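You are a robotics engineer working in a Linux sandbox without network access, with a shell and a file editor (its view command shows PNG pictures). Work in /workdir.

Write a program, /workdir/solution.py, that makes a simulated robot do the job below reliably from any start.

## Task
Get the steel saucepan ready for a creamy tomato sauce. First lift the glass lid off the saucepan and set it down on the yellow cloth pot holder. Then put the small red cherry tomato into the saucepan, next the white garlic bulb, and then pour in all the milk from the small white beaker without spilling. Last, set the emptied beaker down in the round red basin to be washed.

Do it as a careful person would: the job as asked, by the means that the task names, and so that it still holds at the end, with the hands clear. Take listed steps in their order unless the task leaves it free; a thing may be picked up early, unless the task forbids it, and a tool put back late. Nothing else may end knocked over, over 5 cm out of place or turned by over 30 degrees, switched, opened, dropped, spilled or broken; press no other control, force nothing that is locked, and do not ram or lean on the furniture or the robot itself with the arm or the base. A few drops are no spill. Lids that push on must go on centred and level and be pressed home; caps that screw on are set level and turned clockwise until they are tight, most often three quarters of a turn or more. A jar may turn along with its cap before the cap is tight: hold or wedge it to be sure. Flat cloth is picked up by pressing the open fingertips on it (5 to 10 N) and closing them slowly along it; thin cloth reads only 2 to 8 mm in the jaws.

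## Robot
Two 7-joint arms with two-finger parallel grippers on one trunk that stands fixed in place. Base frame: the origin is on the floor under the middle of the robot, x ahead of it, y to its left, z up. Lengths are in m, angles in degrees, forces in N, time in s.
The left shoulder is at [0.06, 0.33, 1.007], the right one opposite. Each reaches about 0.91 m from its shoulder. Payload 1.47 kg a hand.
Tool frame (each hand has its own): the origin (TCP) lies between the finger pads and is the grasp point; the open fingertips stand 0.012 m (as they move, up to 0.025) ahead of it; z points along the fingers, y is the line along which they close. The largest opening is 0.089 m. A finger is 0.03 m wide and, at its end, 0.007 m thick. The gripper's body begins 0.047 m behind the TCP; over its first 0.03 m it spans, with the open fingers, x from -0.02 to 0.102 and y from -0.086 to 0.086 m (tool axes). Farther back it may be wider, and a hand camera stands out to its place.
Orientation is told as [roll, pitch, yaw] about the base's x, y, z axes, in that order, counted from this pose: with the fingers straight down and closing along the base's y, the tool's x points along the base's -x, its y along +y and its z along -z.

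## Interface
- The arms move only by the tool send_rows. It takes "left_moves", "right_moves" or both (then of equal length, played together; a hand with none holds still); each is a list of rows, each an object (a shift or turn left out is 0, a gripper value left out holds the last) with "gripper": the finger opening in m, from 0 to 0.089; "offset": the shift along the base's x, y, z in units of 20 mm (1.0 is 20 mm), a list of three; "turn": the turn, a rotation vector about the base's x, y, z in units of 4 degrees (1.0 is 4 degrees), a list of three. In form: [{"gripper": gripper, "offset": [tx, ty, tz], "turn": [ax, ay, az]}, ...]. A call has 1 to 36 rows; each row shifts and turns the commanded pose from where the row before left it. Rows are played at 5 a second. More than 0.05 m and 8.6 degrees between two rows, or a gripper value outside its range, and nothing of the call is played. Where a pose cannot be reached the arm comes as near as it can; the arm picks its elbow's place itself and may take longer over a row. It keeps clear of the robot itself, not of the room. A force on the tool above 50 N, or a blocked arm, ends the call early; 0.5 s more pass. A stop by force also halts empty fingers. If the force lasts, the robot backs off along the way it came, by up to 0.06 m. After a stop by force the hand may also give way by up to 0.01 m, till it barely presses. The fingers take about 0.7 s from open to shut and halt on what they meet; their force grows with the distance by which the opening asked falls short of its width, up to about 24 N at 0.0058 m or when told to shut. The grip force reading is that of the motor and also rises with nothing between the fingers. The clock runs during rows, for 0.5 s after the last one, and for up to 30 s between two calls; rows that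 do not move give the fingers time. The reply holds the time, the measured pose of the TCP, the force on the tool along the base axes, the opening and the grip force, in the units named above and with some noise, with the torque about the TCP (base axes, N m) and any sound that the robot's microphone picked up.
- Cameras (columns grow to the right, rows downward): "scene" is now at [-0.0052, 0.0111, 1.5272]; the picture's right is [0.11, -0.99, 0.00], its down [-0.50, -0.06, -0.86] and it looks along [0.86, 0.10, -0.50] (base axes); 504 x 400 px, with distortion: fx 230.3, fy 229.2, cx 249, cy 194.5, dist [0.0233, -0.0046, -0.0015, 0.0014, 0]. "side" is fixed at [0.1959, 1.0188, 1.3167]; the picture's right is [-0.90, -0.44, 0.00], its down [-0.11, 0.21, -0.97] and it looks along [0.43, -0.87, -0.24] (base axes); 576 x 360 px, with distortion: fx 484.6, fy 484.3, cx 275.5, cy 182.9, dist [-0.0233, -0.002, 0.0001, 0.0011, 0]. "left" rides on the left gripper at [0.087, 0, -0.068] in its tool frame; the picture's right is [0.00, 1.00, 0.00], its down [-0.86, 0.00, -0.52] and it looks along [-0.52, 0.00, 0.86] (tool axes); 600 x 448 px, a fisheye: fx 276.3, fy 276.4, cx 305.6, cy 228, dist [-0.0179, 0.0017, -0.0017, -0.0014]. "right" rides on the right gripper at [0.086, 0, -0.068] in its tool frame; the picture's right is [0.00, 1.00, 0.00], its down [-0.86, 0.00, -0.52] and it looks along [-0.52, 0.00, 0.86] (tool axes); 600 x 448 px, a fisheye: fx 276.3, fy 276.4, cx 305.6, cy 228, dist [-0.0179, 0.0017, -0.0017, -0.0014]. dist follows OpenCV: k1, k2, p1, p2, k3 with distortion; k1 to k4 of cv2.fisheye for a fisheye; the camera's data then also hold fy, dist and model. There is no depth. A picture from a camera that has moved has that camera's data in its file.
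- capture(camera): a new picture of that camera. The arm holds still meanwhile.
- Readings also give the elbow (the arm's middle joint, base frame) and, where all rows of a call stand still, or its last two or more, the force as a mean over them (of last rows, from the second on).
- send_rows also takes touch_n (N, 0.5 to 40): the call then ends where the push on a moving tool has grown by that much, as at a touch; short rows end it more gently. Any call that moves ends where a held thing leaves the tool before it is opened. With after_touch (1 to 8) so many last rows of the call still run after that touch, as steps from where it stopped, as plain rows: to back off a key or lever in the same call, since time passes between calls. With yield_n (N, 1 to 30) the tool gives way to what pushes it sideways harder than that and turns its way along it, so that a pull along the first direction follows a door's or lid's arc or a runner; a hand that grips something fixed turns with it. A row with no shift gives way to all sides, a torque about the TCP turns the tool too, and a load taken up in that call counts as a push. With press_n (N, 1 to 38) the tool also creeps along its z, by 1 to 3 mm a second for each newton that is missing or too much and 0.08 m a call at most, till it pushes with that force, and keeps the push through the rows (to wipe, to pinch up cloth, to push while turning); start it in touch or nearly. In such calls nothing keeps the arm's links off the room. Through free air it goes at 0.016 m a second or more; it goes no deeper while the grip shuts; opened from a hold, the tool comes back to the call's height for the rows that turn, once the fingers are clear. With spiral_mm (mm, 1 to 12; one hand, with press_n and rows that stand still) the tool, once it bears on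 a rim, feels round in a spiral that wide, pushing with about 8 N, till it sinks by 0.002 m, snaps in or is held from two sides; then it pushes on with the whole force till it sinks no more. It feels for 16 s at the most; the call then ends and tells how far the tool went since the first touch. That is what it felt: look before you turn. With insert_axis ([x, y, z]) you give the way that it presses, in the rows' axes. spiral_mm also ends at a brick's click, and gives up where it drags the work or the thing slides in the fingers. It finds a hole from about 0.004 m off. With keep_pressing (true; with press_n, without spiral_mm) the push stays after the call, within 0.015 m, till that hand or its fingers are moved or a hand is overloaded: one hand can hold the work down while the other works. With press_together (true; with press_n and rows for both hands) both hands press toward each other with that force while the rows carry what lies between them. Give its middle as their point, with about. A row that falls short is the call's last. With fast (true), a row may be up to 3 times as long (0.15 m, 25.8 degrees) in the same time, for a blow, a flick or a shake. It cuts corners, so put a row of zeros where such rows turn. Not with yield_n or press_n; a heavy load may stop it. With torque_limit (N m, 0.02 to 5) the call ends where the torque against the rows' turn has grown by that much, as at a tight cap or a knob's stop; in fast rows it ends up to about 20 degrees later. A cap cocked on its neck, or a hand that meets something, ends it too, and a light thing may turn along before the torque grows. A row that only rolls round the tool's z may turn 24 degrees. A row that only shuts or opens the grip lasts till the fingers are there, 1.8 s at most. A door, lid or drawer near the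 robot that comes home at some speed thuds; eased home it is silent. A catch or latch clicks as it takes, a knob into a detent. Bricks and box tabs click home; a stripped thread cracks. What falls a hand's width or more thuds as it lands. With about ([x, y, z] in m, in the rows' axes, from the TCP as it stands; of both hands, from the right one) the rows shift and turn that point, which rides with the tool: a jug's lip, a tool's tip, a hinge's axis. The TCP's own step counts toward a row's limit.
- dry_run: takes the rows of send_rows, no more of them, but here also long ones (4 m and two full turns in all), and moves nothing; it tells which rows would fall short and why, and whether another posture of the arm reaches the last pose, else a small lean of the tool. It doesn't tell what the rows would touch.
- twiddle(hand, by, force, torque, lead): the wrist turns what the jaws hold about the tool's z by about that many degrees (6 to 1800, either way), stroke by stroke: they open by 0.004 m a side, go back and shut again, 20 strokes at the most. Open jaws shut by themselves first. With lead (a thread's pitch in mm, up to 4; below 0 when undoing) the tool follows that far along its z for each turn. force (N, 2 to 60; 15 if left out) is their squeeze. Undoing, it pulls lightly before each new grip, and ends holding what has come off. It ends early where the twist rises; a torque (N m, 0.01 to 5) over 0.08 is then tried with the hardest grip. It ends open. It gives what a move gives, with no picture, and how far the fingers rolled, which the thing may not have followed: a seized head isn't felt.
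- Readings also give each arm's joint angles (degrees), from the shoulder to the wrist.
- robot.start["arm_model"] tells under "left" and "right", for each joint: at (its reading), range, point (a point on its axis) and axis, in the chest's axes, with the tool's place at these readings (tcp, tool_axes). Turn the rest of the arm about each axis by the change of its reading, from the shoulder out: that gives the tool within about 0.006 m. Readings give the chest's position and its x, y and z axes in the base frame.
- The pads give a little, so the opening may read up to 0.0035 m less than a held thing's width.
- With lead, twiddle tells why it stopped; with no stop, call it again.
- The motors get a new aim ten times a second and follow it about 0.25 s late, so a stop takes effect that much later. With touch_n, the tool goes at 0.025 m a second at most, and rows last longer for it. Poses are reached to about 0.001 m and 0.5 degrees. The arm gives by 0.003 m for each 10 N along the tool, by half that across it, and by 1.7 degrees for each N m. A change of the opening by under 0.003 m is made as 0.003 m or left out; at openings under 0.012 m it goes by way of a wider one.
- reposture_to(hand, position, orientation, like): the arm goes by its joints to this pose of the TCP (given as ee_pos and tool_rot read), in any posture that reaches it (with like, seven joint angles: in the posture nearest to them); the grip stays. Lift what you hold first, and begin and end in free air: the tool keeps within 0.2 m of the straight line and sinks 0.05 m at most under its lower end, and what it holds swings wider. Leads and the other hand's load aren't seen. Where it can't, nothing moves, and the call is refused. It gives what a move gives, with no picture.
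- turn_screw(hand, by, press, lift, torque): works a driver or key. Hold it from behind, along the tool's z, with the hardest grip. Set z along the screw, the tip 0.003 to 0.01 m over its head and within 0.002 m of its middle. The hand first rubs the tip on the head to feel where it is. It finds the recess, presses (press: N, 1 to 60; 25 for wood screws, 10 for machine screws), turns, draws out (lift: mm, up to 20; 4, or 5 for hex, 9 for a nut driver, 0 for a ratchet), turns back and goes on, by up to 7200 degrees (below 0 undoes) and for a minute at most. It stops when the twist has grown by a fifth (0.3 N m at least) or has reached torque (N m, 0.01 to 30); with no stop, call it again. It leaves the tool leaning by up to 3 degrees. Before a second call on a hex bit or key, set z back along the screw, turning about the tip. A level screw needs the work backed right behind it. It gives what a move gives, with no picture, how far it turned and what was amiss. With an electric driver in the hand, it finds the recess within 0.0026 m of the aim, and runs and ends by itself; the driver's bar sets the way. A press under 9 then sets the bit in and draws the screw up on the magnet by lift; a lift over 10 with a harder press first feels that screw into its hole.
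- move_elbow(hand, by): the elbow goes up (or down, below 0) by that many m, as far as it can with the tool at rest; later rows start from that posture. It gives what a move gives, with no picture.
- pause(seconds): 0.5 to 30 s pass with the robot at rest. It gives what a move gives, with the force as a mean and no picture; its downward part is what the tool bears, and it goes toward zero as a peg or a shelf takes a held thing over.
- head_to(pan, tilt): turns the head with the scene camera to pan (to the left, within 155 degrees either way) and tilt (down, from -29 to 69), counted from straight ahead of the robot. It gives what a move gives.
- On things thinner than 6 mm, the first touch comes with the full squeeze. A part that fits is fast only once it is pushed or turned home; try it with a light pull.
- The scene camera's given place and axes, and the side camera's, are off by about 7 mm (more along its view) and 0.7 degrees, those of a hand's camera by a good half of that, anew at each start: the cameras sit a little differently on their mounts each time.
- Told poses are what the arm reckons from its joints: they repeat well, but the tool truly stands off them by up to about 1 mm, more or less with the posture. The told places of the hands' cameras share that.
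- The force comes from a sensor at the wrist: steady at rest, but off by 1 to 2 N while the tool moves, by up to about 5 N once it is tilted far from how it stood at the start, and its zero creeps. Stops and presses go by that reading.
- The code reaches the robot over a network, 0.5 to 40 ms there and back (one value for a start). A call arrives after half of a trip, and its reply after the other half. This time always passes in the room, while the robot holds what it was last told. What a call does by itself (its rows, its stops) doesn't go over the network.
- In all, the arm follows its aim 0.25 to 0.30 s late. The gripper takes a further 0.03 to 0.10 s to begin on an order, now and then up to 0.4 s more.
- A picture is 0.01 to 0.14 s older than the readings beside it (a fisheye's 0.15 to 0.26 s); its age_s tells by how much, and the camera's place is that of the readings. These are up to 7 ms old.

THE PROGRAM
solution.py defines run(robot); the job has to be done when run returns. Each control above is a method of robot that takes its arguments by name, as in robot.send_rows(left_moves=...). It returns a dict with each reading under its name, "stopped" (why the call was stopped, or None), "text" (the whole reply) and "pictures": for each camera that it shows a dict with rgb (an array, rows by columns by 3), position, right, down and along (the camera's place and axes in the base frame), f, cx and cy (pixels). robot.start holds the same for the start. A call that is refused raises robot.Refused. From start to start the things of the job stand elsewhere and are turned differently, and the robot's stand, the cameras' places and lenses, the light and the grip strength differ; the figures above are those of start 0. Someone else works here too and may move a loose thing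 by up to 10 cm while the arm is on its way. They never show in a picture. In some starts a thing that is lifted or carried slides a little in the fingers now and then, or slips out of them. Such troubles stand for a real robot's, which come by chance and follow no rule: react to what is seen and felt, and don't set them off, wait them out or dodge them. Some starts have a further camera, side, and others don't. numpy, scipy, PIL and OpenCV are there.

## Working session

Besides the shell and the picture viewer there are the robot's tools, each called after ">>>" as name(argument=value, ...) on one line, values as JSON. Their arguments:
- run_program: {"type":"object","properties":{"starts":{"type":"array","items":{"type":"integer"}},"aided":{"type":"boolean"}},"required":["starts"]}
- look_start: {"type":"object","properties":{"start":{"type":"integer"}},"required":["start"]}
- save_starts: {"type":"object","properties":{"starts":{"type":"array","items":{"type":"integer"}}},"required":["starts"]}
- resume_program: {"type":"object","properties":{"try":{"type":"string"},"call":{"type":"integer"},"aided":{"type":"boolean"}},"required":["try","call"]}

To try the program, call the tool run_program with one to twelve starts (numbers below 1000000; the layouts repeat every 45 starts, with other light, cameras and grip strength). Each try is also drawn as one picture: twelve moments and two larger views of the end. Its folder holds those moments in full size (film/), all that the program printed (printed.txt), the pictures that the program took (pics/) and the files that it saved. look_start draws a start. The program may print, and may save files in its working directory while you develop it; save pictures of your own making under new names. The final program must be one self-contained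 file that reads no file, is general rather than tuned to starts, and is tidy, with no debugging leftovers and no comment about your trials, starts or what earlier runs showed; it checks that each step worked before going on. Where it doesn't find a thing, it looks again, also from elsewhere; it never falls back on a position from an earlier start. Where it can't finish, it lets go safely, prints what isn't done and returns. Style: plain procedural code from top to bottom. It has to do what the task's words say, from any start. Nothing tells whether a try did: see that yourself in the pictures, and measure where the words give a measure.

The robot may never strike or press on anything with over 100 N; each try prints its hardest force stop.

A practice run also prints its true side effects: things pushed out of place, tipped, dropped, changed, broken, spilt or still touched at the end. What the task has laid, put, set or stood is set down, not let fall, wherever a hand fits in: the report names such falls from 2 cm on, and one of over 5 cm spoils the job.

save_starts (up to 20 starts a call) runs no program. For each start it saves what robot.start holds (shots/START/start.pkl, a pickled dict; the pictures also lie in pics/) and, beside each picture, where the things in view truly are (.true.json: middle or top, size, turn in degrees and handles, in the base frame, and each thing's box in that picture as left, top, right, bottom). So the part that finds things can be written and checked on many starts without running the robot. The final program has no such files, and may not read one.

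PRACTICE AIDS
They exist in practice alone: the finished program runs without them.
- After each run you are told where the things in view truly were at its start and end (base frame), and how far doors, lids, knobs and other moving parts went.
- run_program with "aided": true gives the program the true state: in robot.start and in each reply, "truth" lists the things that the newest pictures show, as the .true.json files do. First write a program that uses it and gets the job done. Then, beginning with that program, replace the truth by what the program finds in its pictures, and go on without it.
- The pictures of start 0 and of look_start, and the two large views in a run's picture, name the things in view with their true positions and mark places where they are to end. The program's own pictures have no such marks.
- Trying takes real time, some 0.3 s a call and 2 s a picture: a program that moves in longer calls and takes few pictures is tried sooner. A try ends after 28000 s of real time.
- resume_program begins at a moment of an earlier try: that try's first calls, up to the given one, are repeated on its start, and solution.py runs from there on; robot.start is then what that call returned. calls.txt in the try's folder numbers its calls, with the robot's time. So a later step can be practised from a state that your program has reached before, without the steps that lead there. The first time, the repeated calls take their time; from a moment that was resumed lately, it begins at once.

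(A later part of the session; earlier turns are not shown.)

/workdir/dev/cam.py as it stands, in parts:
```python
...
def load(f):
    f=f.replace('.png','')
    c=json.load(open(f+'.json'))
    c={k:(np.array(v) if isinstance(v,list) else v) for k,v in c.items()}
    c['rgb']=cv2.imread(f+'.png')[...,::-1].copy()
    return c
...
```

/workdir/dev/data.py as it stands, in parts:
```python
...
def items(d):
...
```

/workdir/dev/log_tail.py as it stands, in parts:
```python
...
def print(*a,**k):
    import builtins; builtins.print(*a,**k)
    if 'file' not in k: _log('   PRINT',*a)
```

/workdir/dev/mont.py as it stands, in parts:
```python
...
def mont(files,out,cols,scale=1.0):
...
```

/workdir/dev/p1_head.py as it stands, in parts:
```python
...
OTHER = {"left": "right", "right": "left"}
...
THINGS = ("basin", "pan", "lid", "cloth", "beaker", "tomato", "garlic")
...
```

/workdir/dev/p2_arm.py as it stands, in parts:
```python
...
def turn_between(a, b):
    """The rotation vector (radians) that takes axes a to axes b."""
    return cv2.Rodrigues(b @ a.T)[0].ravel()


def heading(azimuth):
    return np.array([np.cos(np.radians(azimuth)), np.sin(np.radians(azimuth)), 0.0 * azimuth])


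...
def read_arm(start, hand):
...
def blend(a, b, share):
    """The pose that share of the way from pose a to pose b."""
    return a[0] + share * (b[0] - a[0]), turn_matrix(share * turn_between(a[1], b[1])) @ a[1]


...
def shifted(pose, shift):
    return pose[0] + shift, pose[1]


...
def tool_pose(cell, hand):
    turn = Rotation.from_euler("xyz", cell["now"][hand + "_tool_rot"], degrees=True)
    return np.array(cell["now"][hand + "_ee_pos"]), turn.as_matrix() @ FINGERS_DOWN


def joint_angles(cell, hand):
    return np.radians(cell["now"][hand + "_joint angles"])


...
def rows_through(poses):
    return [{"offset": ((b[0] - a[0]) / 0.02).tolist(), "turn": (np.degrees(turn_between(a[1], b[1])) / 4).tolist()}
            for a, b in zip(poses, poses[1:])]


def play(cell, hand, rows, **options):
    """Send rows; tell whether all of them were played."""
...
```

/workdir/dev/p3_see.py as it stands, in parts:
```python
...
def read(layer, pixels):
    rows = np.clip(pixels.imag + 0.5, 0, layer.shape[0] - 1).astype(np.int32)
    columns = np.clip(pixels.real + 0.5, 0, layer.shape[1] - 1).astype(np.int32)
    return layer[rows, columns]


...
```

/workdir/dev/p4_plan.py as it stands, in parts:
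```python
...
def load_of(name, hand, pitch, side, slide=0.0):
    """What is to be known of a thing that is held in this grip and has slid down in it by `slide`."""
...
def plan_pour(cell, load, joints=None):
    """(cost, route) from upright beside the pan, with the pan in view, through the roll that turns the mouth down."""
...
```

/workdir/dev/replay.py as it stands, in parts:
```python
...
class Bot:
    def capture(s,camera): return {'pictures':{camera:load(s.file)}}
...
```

View /tmp/m1.png

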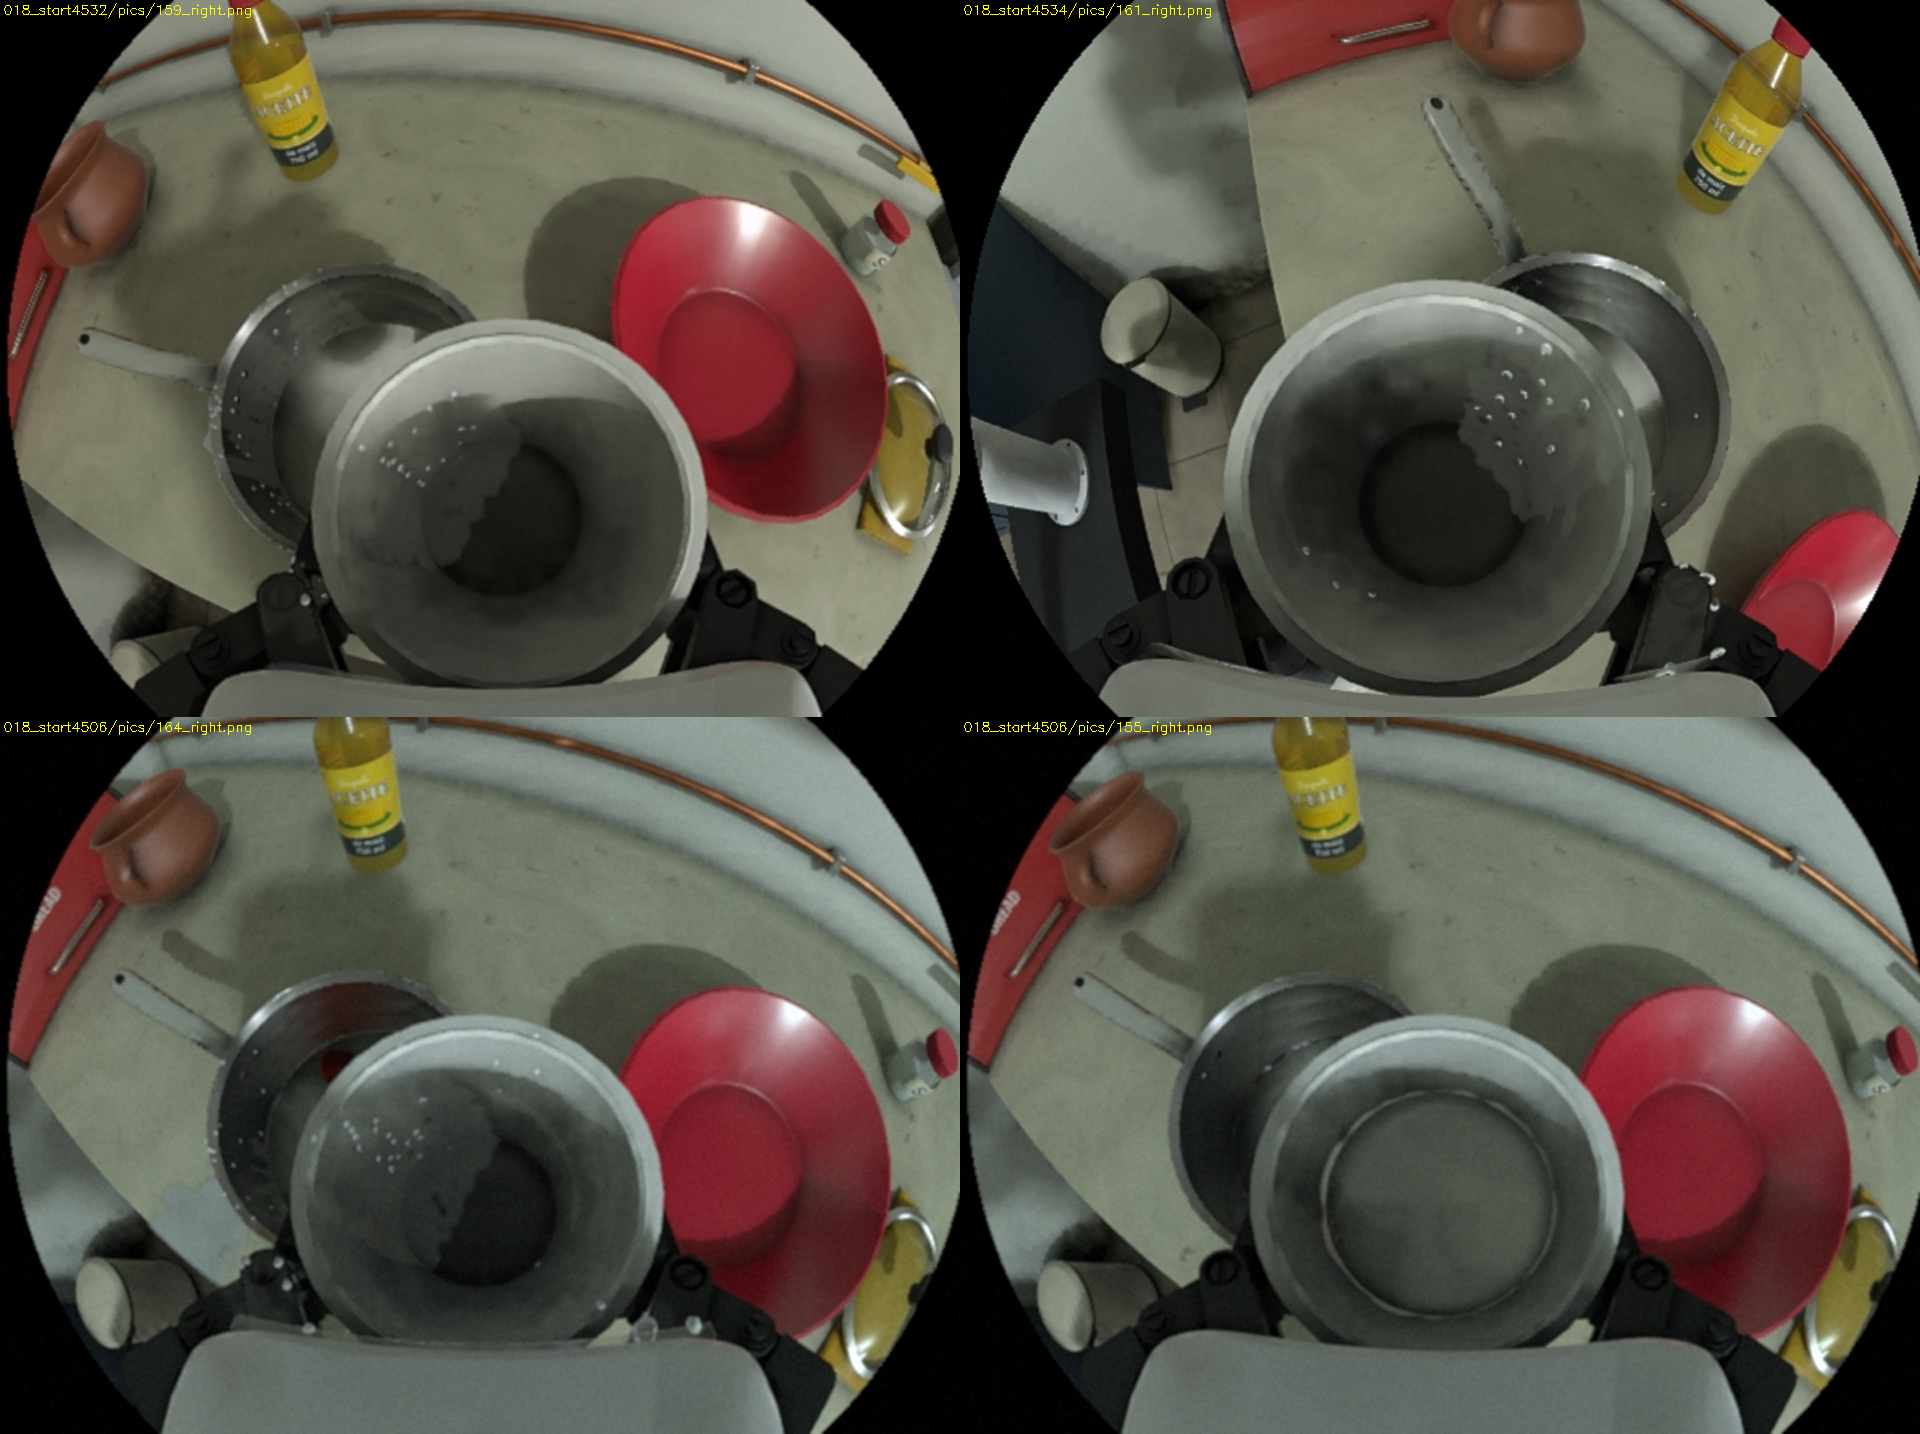

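```bash
cd /workdir; grep -n "send_r r 36\|send_r r 19\|send_r l 36\|send_r l 19" runs/019_start4506/log.txt | cut -c1-250; sed -n '/^12[0-9] /p;/^13[0-4] /p' runs/019_start4506/log.txt | cut -c1-260; python3 dev/planbench.py 6 32 34 13 37 41 23 24
```

```text
36:30 send_r r 36 {} t 60.5 [0.7007, -0.2625, 1.0928] [-0.6, 65.4, 151.9] w 0.0403 23.4 F [-0.2, 0.3, -3.5] [-0.05, -0.06, -0.02] q [87, 34, -88, 116, -36, 10, 77]  
164:131 send_r r 36 {} t 302.1 [0.7419, 0.1723, 1.0806] [56.8, 11.1, -72.9] w 0.072 22.7 F [-0.6, 0.0, -2.1] [0.06, -0.09, -0.02] q [27, 49, 20, 55, -52, 27, -33]  
165:132 send_r r 36 {} t 309.9 [0.7261, 0.2016, 1.0572] [50.8, -47.2, -35.1] w 0.072 21.4 F [-0.3, 0.4, -1.2] [0.03, -0.13, -0.07] q [30, 50, 16, 57, -72, 21, -78]  
167:134 send_r r 36 {} t 321.8 [0.7275, 0.1619, 1.086] [23.3, 47.9, -125.5] w 0.072 21.7 F [-0.6, 0.4, -0.8] [-0.03, -0.08, -0.08] q [28, 45, 17, 57, -41, 32, 16]  
120 send_r r 5 {'touch_n': 5} t 276.2 [0.6079, 0.0455, 0.9577] [0.0, 51.2, -175.7] w 0.0888 0.0 F [0.0, 0.3, -0.7] [-0.02, -0.07, -0.02] q [37, 19, 2, 108, -77, 27, 98]  
121 capture right
122 send_r r 2 {'touch_n': 5} t 277.7 [0.609, 0.0459, 0.9585] [0.1, 50.7, -176.1] w 0.0888 0.0 F [-0.1, 0.4, -0.9] [-0.02, -0.1, -0.03] q [36, 20, 2, 107, -75, 27, 96]  
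123 send_r r 3 {} t 279.1 [0.609, 0.0458, 0.9585] [0.1, 50.7, -176.1] w 0.0801 0.1 F [0.0, 0.4, -0.8] [-0.02, -0.09, -0.02] q [36, 20, 2, 107, -75, 27, 96]  
124 send_r r 5 {} t 280.8 [0.609, 0.0457, 0.9586] [0.2, 50.7, -176.1] w 0.072 22.7 F [0.0, 0.3, -0.6] [-0.02, -0.08, -0.02] q [36, 20, 2, 107, -75, 28, 96]  
125 send_r r 5 {} t 282.4 [0.6089, 0.0453, 0.9836] [0.2, 50.7, -176.1] w 0.072 22.2 F [-0.1, 0.6, -2.5] [-0.04, -0.06, -0.06] q [36, 17, 3, 107, -71, 29, 91]  
126 send_r r 20 {} t 287.0 [0.6092, 0.0467, 1.1053] [0.2, 50.7, -176.1] w 0.072 22.9 F [0.0, 0.5, -2.5] [-0.03, -0.06, -0.05] q [34, 11, 7, 100, -52, 38, 70]  
127 capture right
128 send_r r 10 {} t 291.7 [0.7062, 0.115, 1.1051] [-0.1, 51.1, -155.8] w 0.072 22.7 F [-0.4, 0.3, -2.1] [-0.01, -0.04, -0.03] q [24, 32, 16, 74, -36, 27, 34]  
129 capture right
130 send_r r 5 {} t 294.3 [0.72, 0.1625, 1.0868] [12.2, 50.2, -140.0] w 0.072 22.6 F [-0.4, 0.0, -1.9] [0.01, -0.02, 0.0] q [29, 43, 16, 59, -39, 32, 26]  
131 send_r r 36 {} t 302.1 [0.7419, 0.1723, 1.0806] [56.8, 11.1, -72.9] w 0.072 22.7 F [-0.6, 0.0, -2.1] [0.06, -0.09, -0.02] q [27, 49, 20, 55, -52, 27, -33]  
132 send_r r 36 {} t 309.9 [0.7261, 0.2016, 1.0572] [50.8, -47.2, -35.1] w 0.072 21.4 F [-0.3, 0.4, -1.2] [0.03, -0.13, -0.07] q [30, 50, 16, 57, -72, 21, -78]  
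133 send_r r 18 {} t 314.1 [0.7234, 0.2042, 1.0582] [47.4, -51.2, -30.0] w 0.072 21.4 F [-0.3, 0.1, -0.8] [0.01, -0.06, -0.02] q [30, 50, 16, 58, -73, 20, -82]  
134 send_r r 36 {} t 321.8 [0.7275, 0.1619, 1.086] [23.3, 47.9, -125.5] w 0.072 21.7 F [-0.6, 0.4, -0.8] [-0.03, -0.08, -0.08] q [28, 45, 17, 57, -41, 32, 16]  
6 lid r25- 1/1 > 0 s17 | tom r90 0/0 RELAY 2 s31 | tom l90 3/3 > 4 s19 | gar l76 0/1 > 8 s15 | bea r39+ 0/0 pour 3 s20 > 2 s20 g18 43s
32 lid r45+ 0/0 > 0 s23 | tom r83 0/0 RELAY 1 s28 | tom l76 1/0 > 4 s33 | gar l83 0/1 > 6 s16 | bea r39- 0/0 pour 0 s25 > 1 s25 g16 40s
34 lid r45+ 0/0 > 0 s22 | tom r90 0/0 RELAY 0 s34 | tom l76 1/1 > 4 s19 | gar l83 0/0 > 6 s16 | bea r39- 0/0 pour 0 s26 > 1 s26 g16 20s
13 lid r38- 0/0 > 0 s21 | tom l76 4/3 > 4 s16 | gar l83 0/1 > 6 s19 | bea r39+ 0/0 pour 1 s20 > 1 s20 g18 11s
37 lid r38- 0/0 > 0 s21 | tom l83 2/1 > 4 s19 | gar r83 0/0 RELAY 0 s22 | gar l83 0/0 > 6 s19 | bea r39- 0/0 pour 1 s21 > 2 s21 g18 24s
41 lid r25- 1/1 > 0 s17 | tom l76 8/5 > 4 s14 | gar l83 0/1 > 7 s15 | bea r39+ 0/0 pour 3 s20 > 3 s20 g9 31s
23 lid r31+ 1/0 > 1 s19 | tom l76 0/0 > 4 s20 | gar l83 0/0 > 6 s21 | bea l39+ 0/0 pour 0 s24 > 2 s23 g17 26s
24 lid r31+ 1/0 > 1 s19 | tom l76 0/1 > 4 s21 | gar l83 0/0 > 6 s20 | bea l39- 0/0 pour 0 s24 > 3 s18 g14 21s
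```

```bash
cd /workdir && for d in runs/01[3-7]_* runs/019*; do [ -f $d/log.txt ] && echo "$d $(grep -A3 -m1 'send_r . 36 {} .* w 0.0[67]' $d/log.txt | grep -o 'send_r . [0-9]*\|q \[[^]]*\]\|heard[^]]*' | tr '\n' ' ' | cut -c1-230)"; done
```

```text
runs/013_start14 send_r l 36 q [-2, -54, -27, 155, -83, 56, 9] send_r l 36 q [0, -47, -25, 156, -91, 57, -45] heard: thud' send_r l 18 q [0, -47, -24, 156, -91, 57, -50] send_r l 36 q [-5, -55, -23, 154, -70, 58, 58] 
runs/013_start4 send_r l 36 q [22, 1, -20, 117, 73, 26, -10] send_r l 36 q [18, 4, -22, 115, 89, 32, 40] send_r l 18 q [18, 4, -22, 115, 90, 32, 45] send_r l 36 q [20, -3, -18, 119, 57, 27, -54] 
runs/013_start41 send_r r 36 q [49, 48, -15, 55, 47, 26, 34] send_r r 36 q [47, 50, -13, 57, 70, 20, 78] send_r r 18 q [47, 50, -13, 57, 70, 20, 83] send_r r 36 q [48, 44, -13, 59, 36, 31, -15] 
runs/013_start70 send_r r 36 q [30, 47, 15, 54, -61, 40, -13] send_r r 36 q [34, 50, 13, 52, -73, 38, -68] send_r r 18 q [34, 50, 13, 52, -74, 38, -73] send_r r 36 q [31, 44, 13, 56, -51, 43, 37] 
runs/013_start72 
runs/013_start84 send_r r 36 q [45, 36, -10, 71, 62, 34, 6] send_r r 36 q [42, 39, -10, 70, 78, 35, 59] send_r r 18 q [42, 39, -10, 69, 78, 36, 64] send_r r 36 q [43, 33, -8, 73, 51, 37, -43] 
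runs/014_start47 send_r r 36 q [45, 36, -10, 71, 63, 35, 6] send_r r 36 q [42, 39, -11, 70, 78, 35, 59] send_r r 18 q [42, 39, -11, 69, 79, 35, 64] send_r r 36 q [44, 33, -9, 73, 51, 37, -42] 
runs/014_start48 
runs/014_start50 send_r r 36 q [45, 44, -8, 58, 58, 36, 12] send_r r 36 q [42, 47, -6, 57, 70, 35, 66] heard: thud' send_r r 18 q [43, 47, -9, 57, 73, 36, 70] send_r r 36 q [44, 42, -7, 59, 47, 41, -37] 
runs/014_start52 send_r r 36 q [46, 45, -9, 58, 58, 37, 13] send_r r 36 q [44, 48, -11, 56, 72, 37, 67] send_r r 18 q [43, 48, -11, 56, 73, 37, 72] send_r r 36 q [45, 42, -8, 60, 48, 41, -38] 
runs/014_start63 send_r l 36 q [-2, 1, 6, 116, -72, 25, 10] send_r l 36 q [2, 4, 8, 115, -90, 31, -38] send_r l 18 q [2, 4, 8, 115, -90, 31, -44] send_r l 36 q [-1, -2, 6, 118, -58, 27, 54] 
runs/014_start67 send_r r 36 q [47, 44, -12, 60, 62, 38, 10] send_r r 36 q [46, 49, -16, 55, 71, 39, 71] send_r r 18 q [46, 49, -16, 54, 71, 40, 78] send_r r 36 q [46, 39, -8, 64, 55, 37, -44] 
runs/014_start72 send_r r 36 q [-6, -7, 4, 126, -72, 24, 10] send_r r 36 q [-4, -4, 8, 124, -90, 30, -37] send_r r 18 q [-3, -4, 8, 124, -90, 30, -43] send_r r 36 q [-6, -11, 5, 128, -57, 26, 54] 
runs/014_start74 send_r r 36 q [45, 44, -10, 57, 59, 39, 12] send_r r 36 q [43, 46, -10, 60, 76, 37, 62] send_r r 18 q [43, 45, -11, 60, 76, 37, 68] send_r r 36 q [45, 42, -10, 57, 48, 43, -37] 
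runs/014_start78 send_r r 36 q [29, 36, 16, 72, -67, 36, -5] send_r r 36 q [33, 39, 14, 70, -80, 36, -58] send_r r 18 q [34, 39, 14, 70, -81, 37, -63] send_r r 36 q [32, 33, 12, 73, -53, 38, 43] 
runs/014_start81 send_r l 36 q [3, 1, 1, 117, -74, 24, 11] send_r l 36 q [6, 4, 3, 115, -89, 29, -40] send_r l 18 q [6, 4, 3, 115, -90, 30, -45] send_r l 36 q [3, -2, 2, 118, -57, 27, 53] 
runs/014_start86 send_r r 36 q [49, 48, -15, 55, 48, 26, 34] send_r r 36 q [48, 50, -14, 57, 70, 20, 78] send_r r 18 q [47, 50, -14, 58, 72, 19, 82] send_r r 36 q [47, 44, -11, 58, 34, 31, -14] 
runs/014_start89 send_r l 36 q [-8, -54, -28, 155, -84, 57, 9] send_r l 36 q [-6, -47, -26, 156, -92, 57, -45] send_r l 18 q [-6, -47, -25, 156, -92, 57, -50] send_r l 36 q [-11, -54, -24, 154, -71, 58, 59] 
runs/015_start45 send_r l 36 q [28, 1, -21, 116, 73, 26, -10] send_r l 36 q [23, 4, -22, 115, 90, 31, 39] send_r l 18 q [23, 4, -22, 115, 90, 32, 44] send_r l 36 q [24, -2, -18, 118, 56, 27, -53] 
runs/015_start46 send_r l 36 q [-1, 1, 5, 116, -73, 25, 10] send_r l 36 q [2, 4, 7, 115, -90, 30, -39] send_r l 18 q [3, 4, 7, 115, -89, 31, -45] send_r l 36 q [0, -2, 5, 118, -58, 28, 54] 
runs/015_start48 send_r l 36 q [0, 1, 4, 116, -73, 25, 11] send_r l 36 q [3, 4, 6, 115, -89, 30, -39] send_r l 18 q [3, 4, 6, 115, -89, 30, -45] send_r l 36 q [1, -2, 4, 118, -57, 27, 54] 
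runs/015_start49 send_r l 36 q [25, 1, -23, 117, 74, 25, -11] send_r l 36 q [21, 4, -24, 116, 90, 30, 39] send_r l 18 q [20, 4, -24, 116, 90, 32, 45] send_r l 36 q [22, -3, -20, 119, 57, 27, -54] 
runs/015_start53 send_r l 36 q [-1, 1, 5, 117, -72, 25, 9] send_r l 36 q [2, 4, 7, 115, -90, 30, -39] send_r l 18 q [2, 4, 7, 115, -89, 31, -45] send_r l 36 q [-1, -2, 5, 119, -57, 27, 54] 
runs/015_start54 send_r l 36 q [5, 2, 4, 115, -72, 25, 9] send_r l 36 q [8, 5, 5, 114, -90, 30, -40] send_r l 18 q [8, 5, 6, 114, -89, 31, -45] send_r l 36 q [5, -1, 4, 117, -58, 27, 54] 
runs/015_start55 send_r l 36 q [9, 2, 0, 116, -72, 25, 10] send_r l 36 q [12, 5, 1, 114, -89, 29, -39] send_r l 18 q [12, 5, 2, 114, -89, 30, -45] send_r l 36 q [9, -1, 0, 117, -57, 28, 54] 
runs/015_start56 send_r r 36 q [53, 45, -14, 60, 48, 24, 33] send_r r 36 q [51, 46, -14, 61, 69, 19, 79] send_r r 18 q [51, 46, -14, 61, 70, 19, 84] send_r r 36 q [51, 41, -12, 63, 35, 29, -15] 
runs/015_start57 send_r l 36 q [28, 1, -21, 117, 73, 25, -10] send_r l 36 q [23, 4, -22, 115, 90, 31, 39] send_r l 18 q [23, 4, -22, 115, 90, 31, 44] send_r l 36 q [24, -2, -18, 118, 56, 28, -54] 
runs/015_start59 send_r l 36 q [0, -52, -26, 154, -81, 58, 10] send_r l 36 q [1, -47, -23, 158, -91, 58, -43] send_r l 18 q [2, -47, -23, 157, -91, 59, -48] send_r l 36 q [-4, -54, -22, 152, -69, 59, 57] 
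runs/015_start60 send_r l 36 q [27, 1, -20, 117, 74, 26, -11] send_r l 36 q [23, 4, -21, 116, 91, 31, 39] send_r l 18 q [22, 4, -21, 116, 90, 31, 44] send_r l 36 q [24, -3, -18, 119, 56, 27, -53] 
runs/015_start86 send_r l 36 q [10, 12, -2, 104, -68, 26, 6] send_r l 36 q [14, 14, -1, 103, -85, 29, -44] heard: thud' send_r l 18 q [14, 14, -1, 102, -86, 30, -49] send_r l 36 q [12, 8, -3, 106, -55, 28, 52] 
runs/017_start57 send_r l 36 q [-4, 1, 8, 117, -73, 25, 11] send_r l 36 q [0, 4, 10, 115, -90, 30, -39] heard: thud' send_r l 18 q [0, 4, 10, 115, -90, 31, -44] send_r l 36 q [-3, -2, 8, 118, -57, 28, 54] 
runs/017_start61 send_r r 36 q [28, 36, 16, 72, -68, 36, -4] send_r r 36 q [33, 39, 15, 70, -80, 36, -59] send_r r 18 q [33, 39, 15, 70, -81, 37, -64] send_r r 36 q [30, 33, 15, 72, -56, 39, 44] 
runs/017_start62 send_r l 36 q [9, 2, -1, 116, -72, 25, 10] send_r l 36 q [12, 5, 1, 114, -89, 30, -40] send_r l 18 q [12, 5, 1, 114, -89, 30, -45] send_r l 36 q [9, -1, 0, 117, -57, 27, 53] 
runs/017_start64 send_r r 36 q [27, 47, 22, 59, -56, 26, -30] send_r r 36 q [30, 47, 18, 61, -74, 21, -77] send_r r 18 q [30, 47, 18, 61, -74, 21, -82] send_r r 36 q [28, 43, 18, 62, -42, 31, 18] 
runs/017_start65 send_r r 36 q [28, 37, 17, 71, -67, 37, -6] send_r r 36 q [33, 39, 15, 69, -80, 37, -59] send_r r 18 q [33, 39, 15, 69, -81, 37, -64] send_r r 36 q [30, 33, 15, 73, -56, 38, 45] 
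runs/017_start66 send_r l 36 q [4, 2, 4, 115, -73, 25, 10] send_r l 36 q [7, 5, 6, 114, -89, 30, -39] send_r l 18 q [8, 5, 6, 114, -90, 30, -44] send_r l 36 q [5, -1, 5, 117, -57, 27, 53] 
runs/019_start4506 send_r r 36 q [27, 49, 20, 55, -52, 27, -33] send_r r 36 q [30, 50, 16, 57, -72, 21, -78] send_r r 18 q [30, 50, 16, 58, -73, 20, -82] send_r r 36 q [28, 45, 17, 57, -41, 32, 16] 
```

```bash
cd /workdir && fs=""; for d in runs/01[3-7]_* runs/019*; do grep -q "send_r . 18 {} .* w 0.0[67]" $d/log.txt 2>/dev/null && fs="$fs $(ls $d/pics/*.png | grep -v 000_ | tail -2 | head -1)"; done; echo $fs | wc -w; python3 - $fs <<'E'
import sys,cv2,numpy as np
fs=sys.argv[1:]
ims=[]
for f in fs:
    i=cv2.imread(f)[300:448,60:540]
    i=np.clip((i/255.)**0.6*255,0,255).astype(np.uint8)
    cv2.putText(i,f[5:].replace('/pics',''),(120,14),0,0.45,(0,255,255),1); ims.append(i)
while len(ims)%4: ims.append(np.zeros_like(ims[0]))
cv2.imwrite('/tmp/m1.png',np.vstack([np.hstack(ims[k:k+4]) for k in range(0,len(ims),4)]))
E
```

```text
35
```

View /tmp/m1.png

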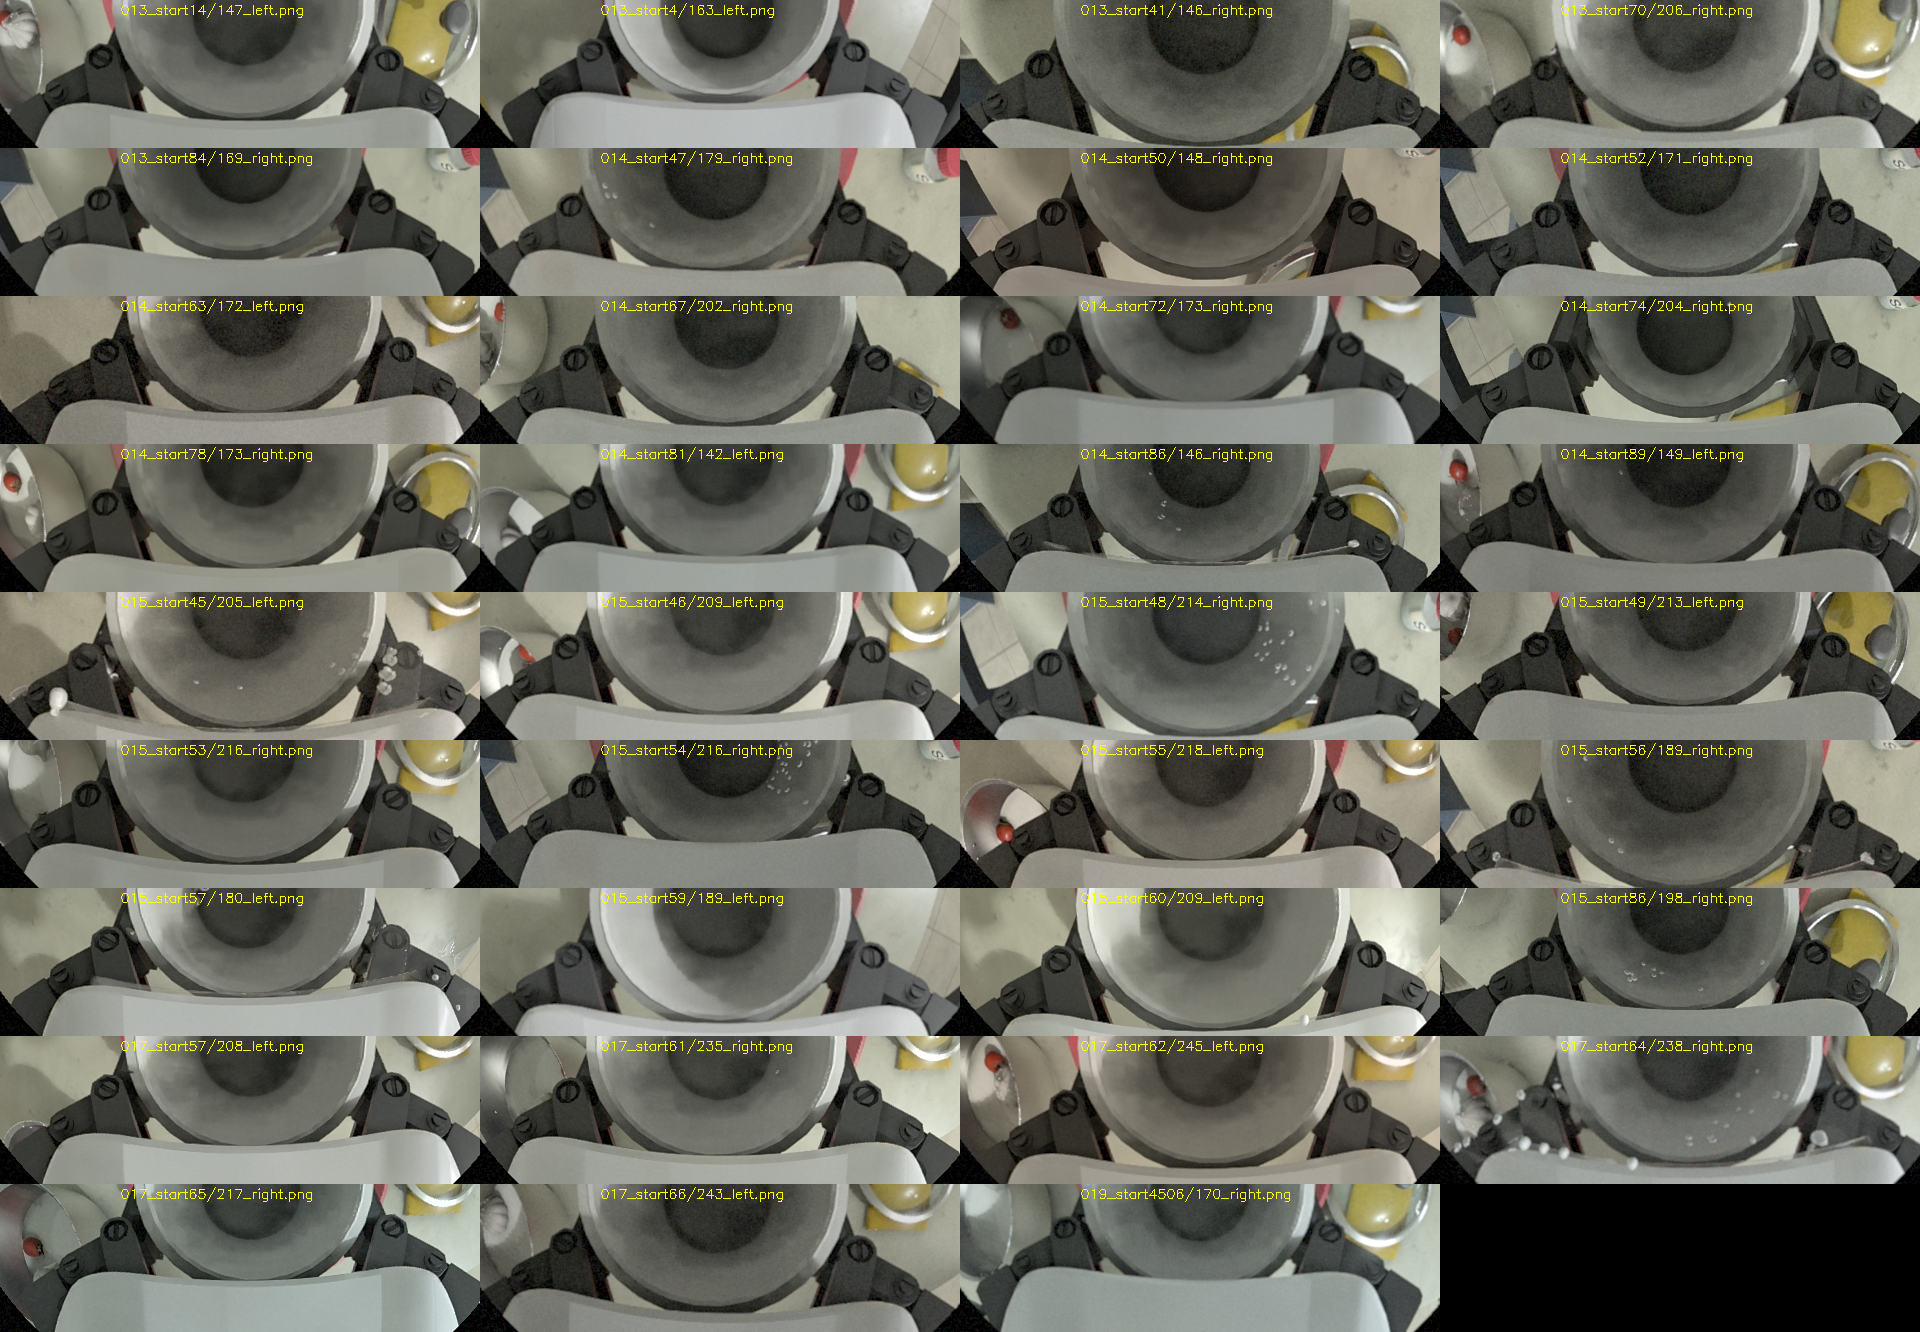

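```bash
cd /workdir; cat > solution.py <<'E'
def run(robot):
    print({k: v for k, v in robot.start.items() if k.startswith("right") or k in ("clock", "text")})
    for cam in ("right", "side", "scene"):
        r = robot.capture(camera=cam)
        print(cam, [(t["name"], t["centre"]) for t in r.get("truth", []) if t["name"] in ("cherry tomato", "garlic bulb", "milk jug", "saucepan")])
E
```

```text
(no output)
```

>>> resume_program(try="018_start4506", call=127, aided=true)

```text
start 4506: the program ran to its end; ended at 297 s after 3 calls; force stops 0; side effects: spilled 5 ml or g; milk jug is still touched; something was spilt; picture: runs/020_start4506/film.png
truly, at the start (base frame, m): saucepan lid middle [0.73, 0.22, 1.015], turned 0.0 degrees; yellow pot holder middle [0.769, -0.305, 0.905], its own corners [[0.847, -0.382, 0.903], [0.847, -0.381, 0.909], [0.662, -0.309, 0.909], [0.661, -0.313, 0.903]], 58% lying open; cherry tomato middle [0.602, -0.204, 0.914], turned 103.0 degrees; saucepan middle [0.73, 0.303, 0.949], turned 90.0 degrees; garlic bulb middle [0.627, -0.092, 0.926], turned 159.0 degrees; milk jug middle [0.614, 0.046, 0.943], turned 14.0 degrees; enamel basin middle [0.821, -0.057, 0.936], turned -93.0 degrees
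truly, at the end (base frame, m): saucepan lid middle [0.77, -0.303, 0.939], turned 4.0 degrees; yellow pot holder middle [0.769, -0.305, 0.905], its own corners [[0.847, -0.382, 0.903], [0.847, -0.381, 0.909], [0.662, -0.309, 0.909], [0.661, -0.313, 0.903]], 58% lying open; cherry tomato middle [0.785, 0.232, 0.922], turned -82.0 degrees; saucepan middle [0.73, 0.303, 0.949], turned 90.0 degrees; garlic bulb middle [0.733, 0.215, 0.933], turned -174.0 degrees; milk jug middle [0.754, 0.173, 1.069], turned 70.0 degrees; enamel basin middle [0.821, -0.057, 0.936], turned -93.0 degrees; cooking oil bottle middle [1.0, 0.38, 1.015], turned -60.0 degrees
truly, parts that move: cooker front left knob turns from 0 (shut) to 160 (open) degrees: 0 at the start, 0 to 0 on the way, 0 at the end; cooker back left knob turns from 0 (shut) to 160 (open) degrees: 0 at the start, 0 to 0 on the way, 0 at the end; microwave start button slides from 0 (shut) to 2 (open) mm: -0 at the start, -0 to -0 on the way, -0 at the end; microwave stop button slides from 0 (shut) to 2 (open) mm: -0 at the start, -0 to -0 on the way, -0 at the end; microwave door turns from 0 (shut) to 100 (open) degrees: 0 at the start, 0 to 0 on the way, 0 at the end; bread bin lid turns from 0 (shut) to 78 (open) degrees: -0 at the start, -0 to -0 on the way, -0 at the end; cooker back right knob turns from 0 (shut) to 160 (open) degrees: 0 at the start, 0 to 0 on the way, 0 at the end
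{'text': "clock: 297.1\nleft_ee_pos: [0.2048, 0.6381, 1.1766]\nleft_tool_rot: [-0.1, 20.0, -115.3]\nleft_force: [0.0, 0.0, 0.1]\nleft_moment: [0.0, -0.01, -0.02]\nleft_width: 0.0652\nleft_grip_force: 0.1\nleft_joint angles: [-65.6, -39.7, 0.4, 123.1, 0.4, 76.6, -0.5]\nleft_elbow: [-0.0001, 0.196, 1.2661]\nright_ee_pos: [0.7412, 0.1731, 1.0794]\nright_tool_rot: [56.7, 11.0, -72.9]\nright_force: [-0.4, 0.3, -1.7]\nright_moment: [0.02, -0.05, -0.04]\nright_width: 0.0725\nright_grip_force: 22.6\nright_joint angles: [27.0, 49.1, 19.9, 54.6, -52.1, 27.5, -32.5]\nright_elbow: [0.2779, -0.1991, 1.1618]\nright joints allow a turn about the tool's z of: [250.0, -140.0]\nchest position: [0.0001, 0.0001, 1.0071]\nchest axes: [[1.0, 0.0, 0.0], [0.0, 1.0, 0.0], [0.0, 0.0, 1.0]]\nhead pan, tilt: [6.5, 38.7]", 'clock': 297.1, 'right_ee_pos': [0.7412, 0.1731, 1.0794], 'right_tool_rot': [56.7, 11.0, -72.9], 'right_force': [-0.4, 0.3, -1.7], 'right_moment': [0.02, -0.05, -0.04], 'right_width': 0.0725, 'right_grip_force': 22.6, 'right_joint angles': [27.0, 49.1, 19.9, 54.6, -52.1, 27.5, -32.5], 'right_elbow': [0.2779, -0.1991, 1.1618], "right joints allow a turn about the tool's z of": [250.0, -140.0]}
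right [('cherry tomato', [0.784, 0.231, 0.922]), ('saucepan', [0.73, 0.303, 0.949]), ('garlic bulb', [0.733, 0.215, 0.934]), ('milk jug', [0.754, 0.173, 1.069])]
side [('cherry tomato', [0.785, 0.232, 0.921]), ('saucepan', [0.73, 0.303, 0.949]), ('garlic bulb', [0.733, 0.215, 0.934]), ('milk jug', [0.754, 0.173, 1.069])]
scene [('cherry tomato', [0.785, 0.232, 0.922]), ('saucepan', [0.73, 0.303, 0.949]), ('garlic bulb', [0.733, 0.215, 0.933]), ('milk jug', [0.754, 0.173, 1.069])]
```

```bash
cd /workdir && ls runs/020_start4506/pics runs/020_start4506/film; python3 - <<'E'
import cv2,glob,numpy as np
d='runs/020_start4506/pics/'
fs=sorted(glob.glob(d+'*.png')); print(fs)
r=[f for f in fs if 'right' in f][-1]; s=[f for f in fs if 'side' in f][-1]; c=[f for f in fs if 'scene' in f][-1]
import sys; sys.path.insert(0,'dev'); from mont import mont
mont([r,s,c],'/tmp/m1.png',2,1.6)
E
```

```text
runs/020_start4506/film:
00_0s.png
01_17s.png
02_34s.png
03_52s.png
04_74s.png
05_105s.png
06_119s.png
07_147s.png
08_175s.png
09_213s.png
10_268s.png
11_297s.png

runs/020_start4506/pics:
159_right.json
159_right.png
160_side.json
160_side.png
161_scene.json
161_scene.png
['runs/020_start4506/pics/159_right.png', 'runs/020_start4506/pics/160_side.png', 'runs/020_start4506/pics/161_scene.png']
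```

View /tmp/m1.png

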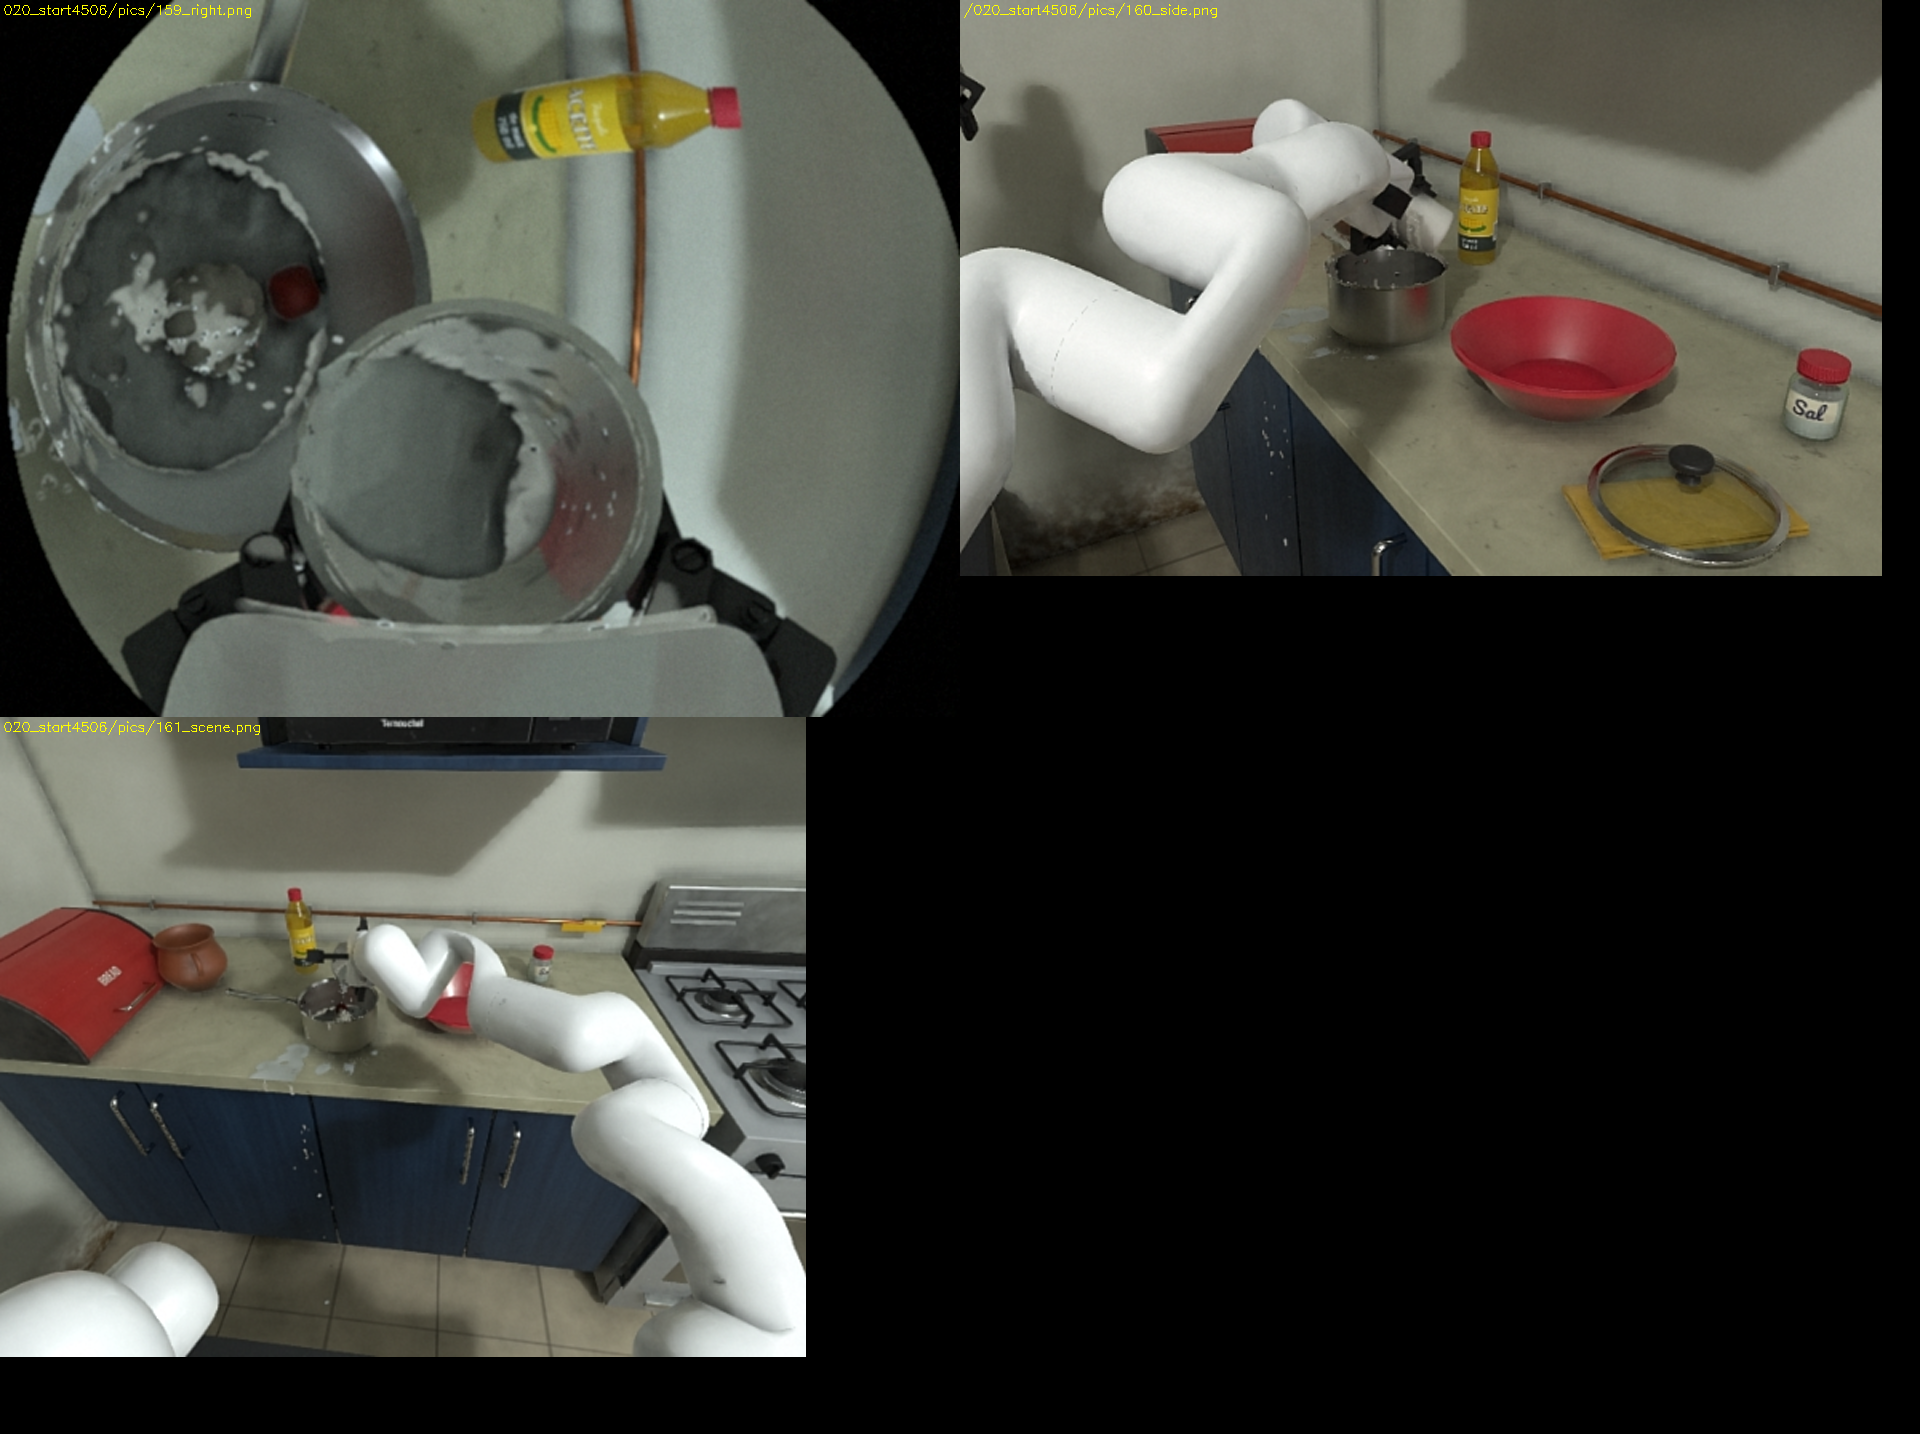

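```bash
cd /workdir && cat > dev/mkprobe.py <<'E'
# mkprobe.py layout tailfile : solution.py = library + embedded arm model + tail (for resume_program probes)
import sys,pickle,json
st=pickle.load(open(f'shots/{int(sys.argv[1])%45}/start.pkl','rb'))
S={k:st[k] for k in ('arm_model','chest position','chest axes')}
src=''.join(open('dev/'+f).read() for f in ['p1_head.py','p2_arm.py','p3_see.py','p4_plan.py','p5_job.py'])
src+='\nST='+json.dumps(S)+'''
def probe_cell(robot,pan,az=0.0):
    inw=heading(az); pan=np.array([pan[0],pan[1],.9])
    return dict(robot=robot,now=robot.start,arms={h:read_arm(ST,h) for h in OTHER},cameras=dict.fromkeys(OTHER,(0.9,np.zeros(3))),
        places=dict(pan=pan),doubts=dict.fromkeys(THINGS,np.inf),parked=set(),load=None,poured=False,inward=inw,edge=pan@inw-0.17)
'''+open(sys.argv[2]).read()
open('solution.py','w').write(src)
E
cat > /tmp/tail.py <<'E'
def run(robot):
    c=probe_cell(robot,(0.73,0.22)); h='right'
    l=c['load']=load_of('beaker',h,39,1)
    robot.capture(camera=h)
    cost,route=plan_pour(c,l,joint_angles(c,h)); route=route[1:]
    d=tool_pose(c,h)[0]-route[0][0]; print(cost,d,np.degrees(turn_between(tool_pose(c,h)[1],route[0][1])))
    route=[shifted(p,d) for p in route]
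    poses=[blend(a,b,s) for a,b in zip(route,route[1:]) for s in np.arange(5)/5]+route[-1:]
    rows=rows_through(poses)
    for k,row in enumerate(rows[:50]):
        play(c,h,[row]); n=c['now']; p=tool_pose(c,h)
        print(k,np.round(np.array(row['offset'])*20,1),n[h+'_joint angles'],np.round((p[0]-poses[k+1][0])*1e3,1),np.round(np.degrees(turn_between(poses[k+1][1],p[1])),1),n['clock'])
    robot.capture(camera=h)
E
python3 dev/mkprobe.py 6 /tmp/tail.py
```

```text
(no output)
```

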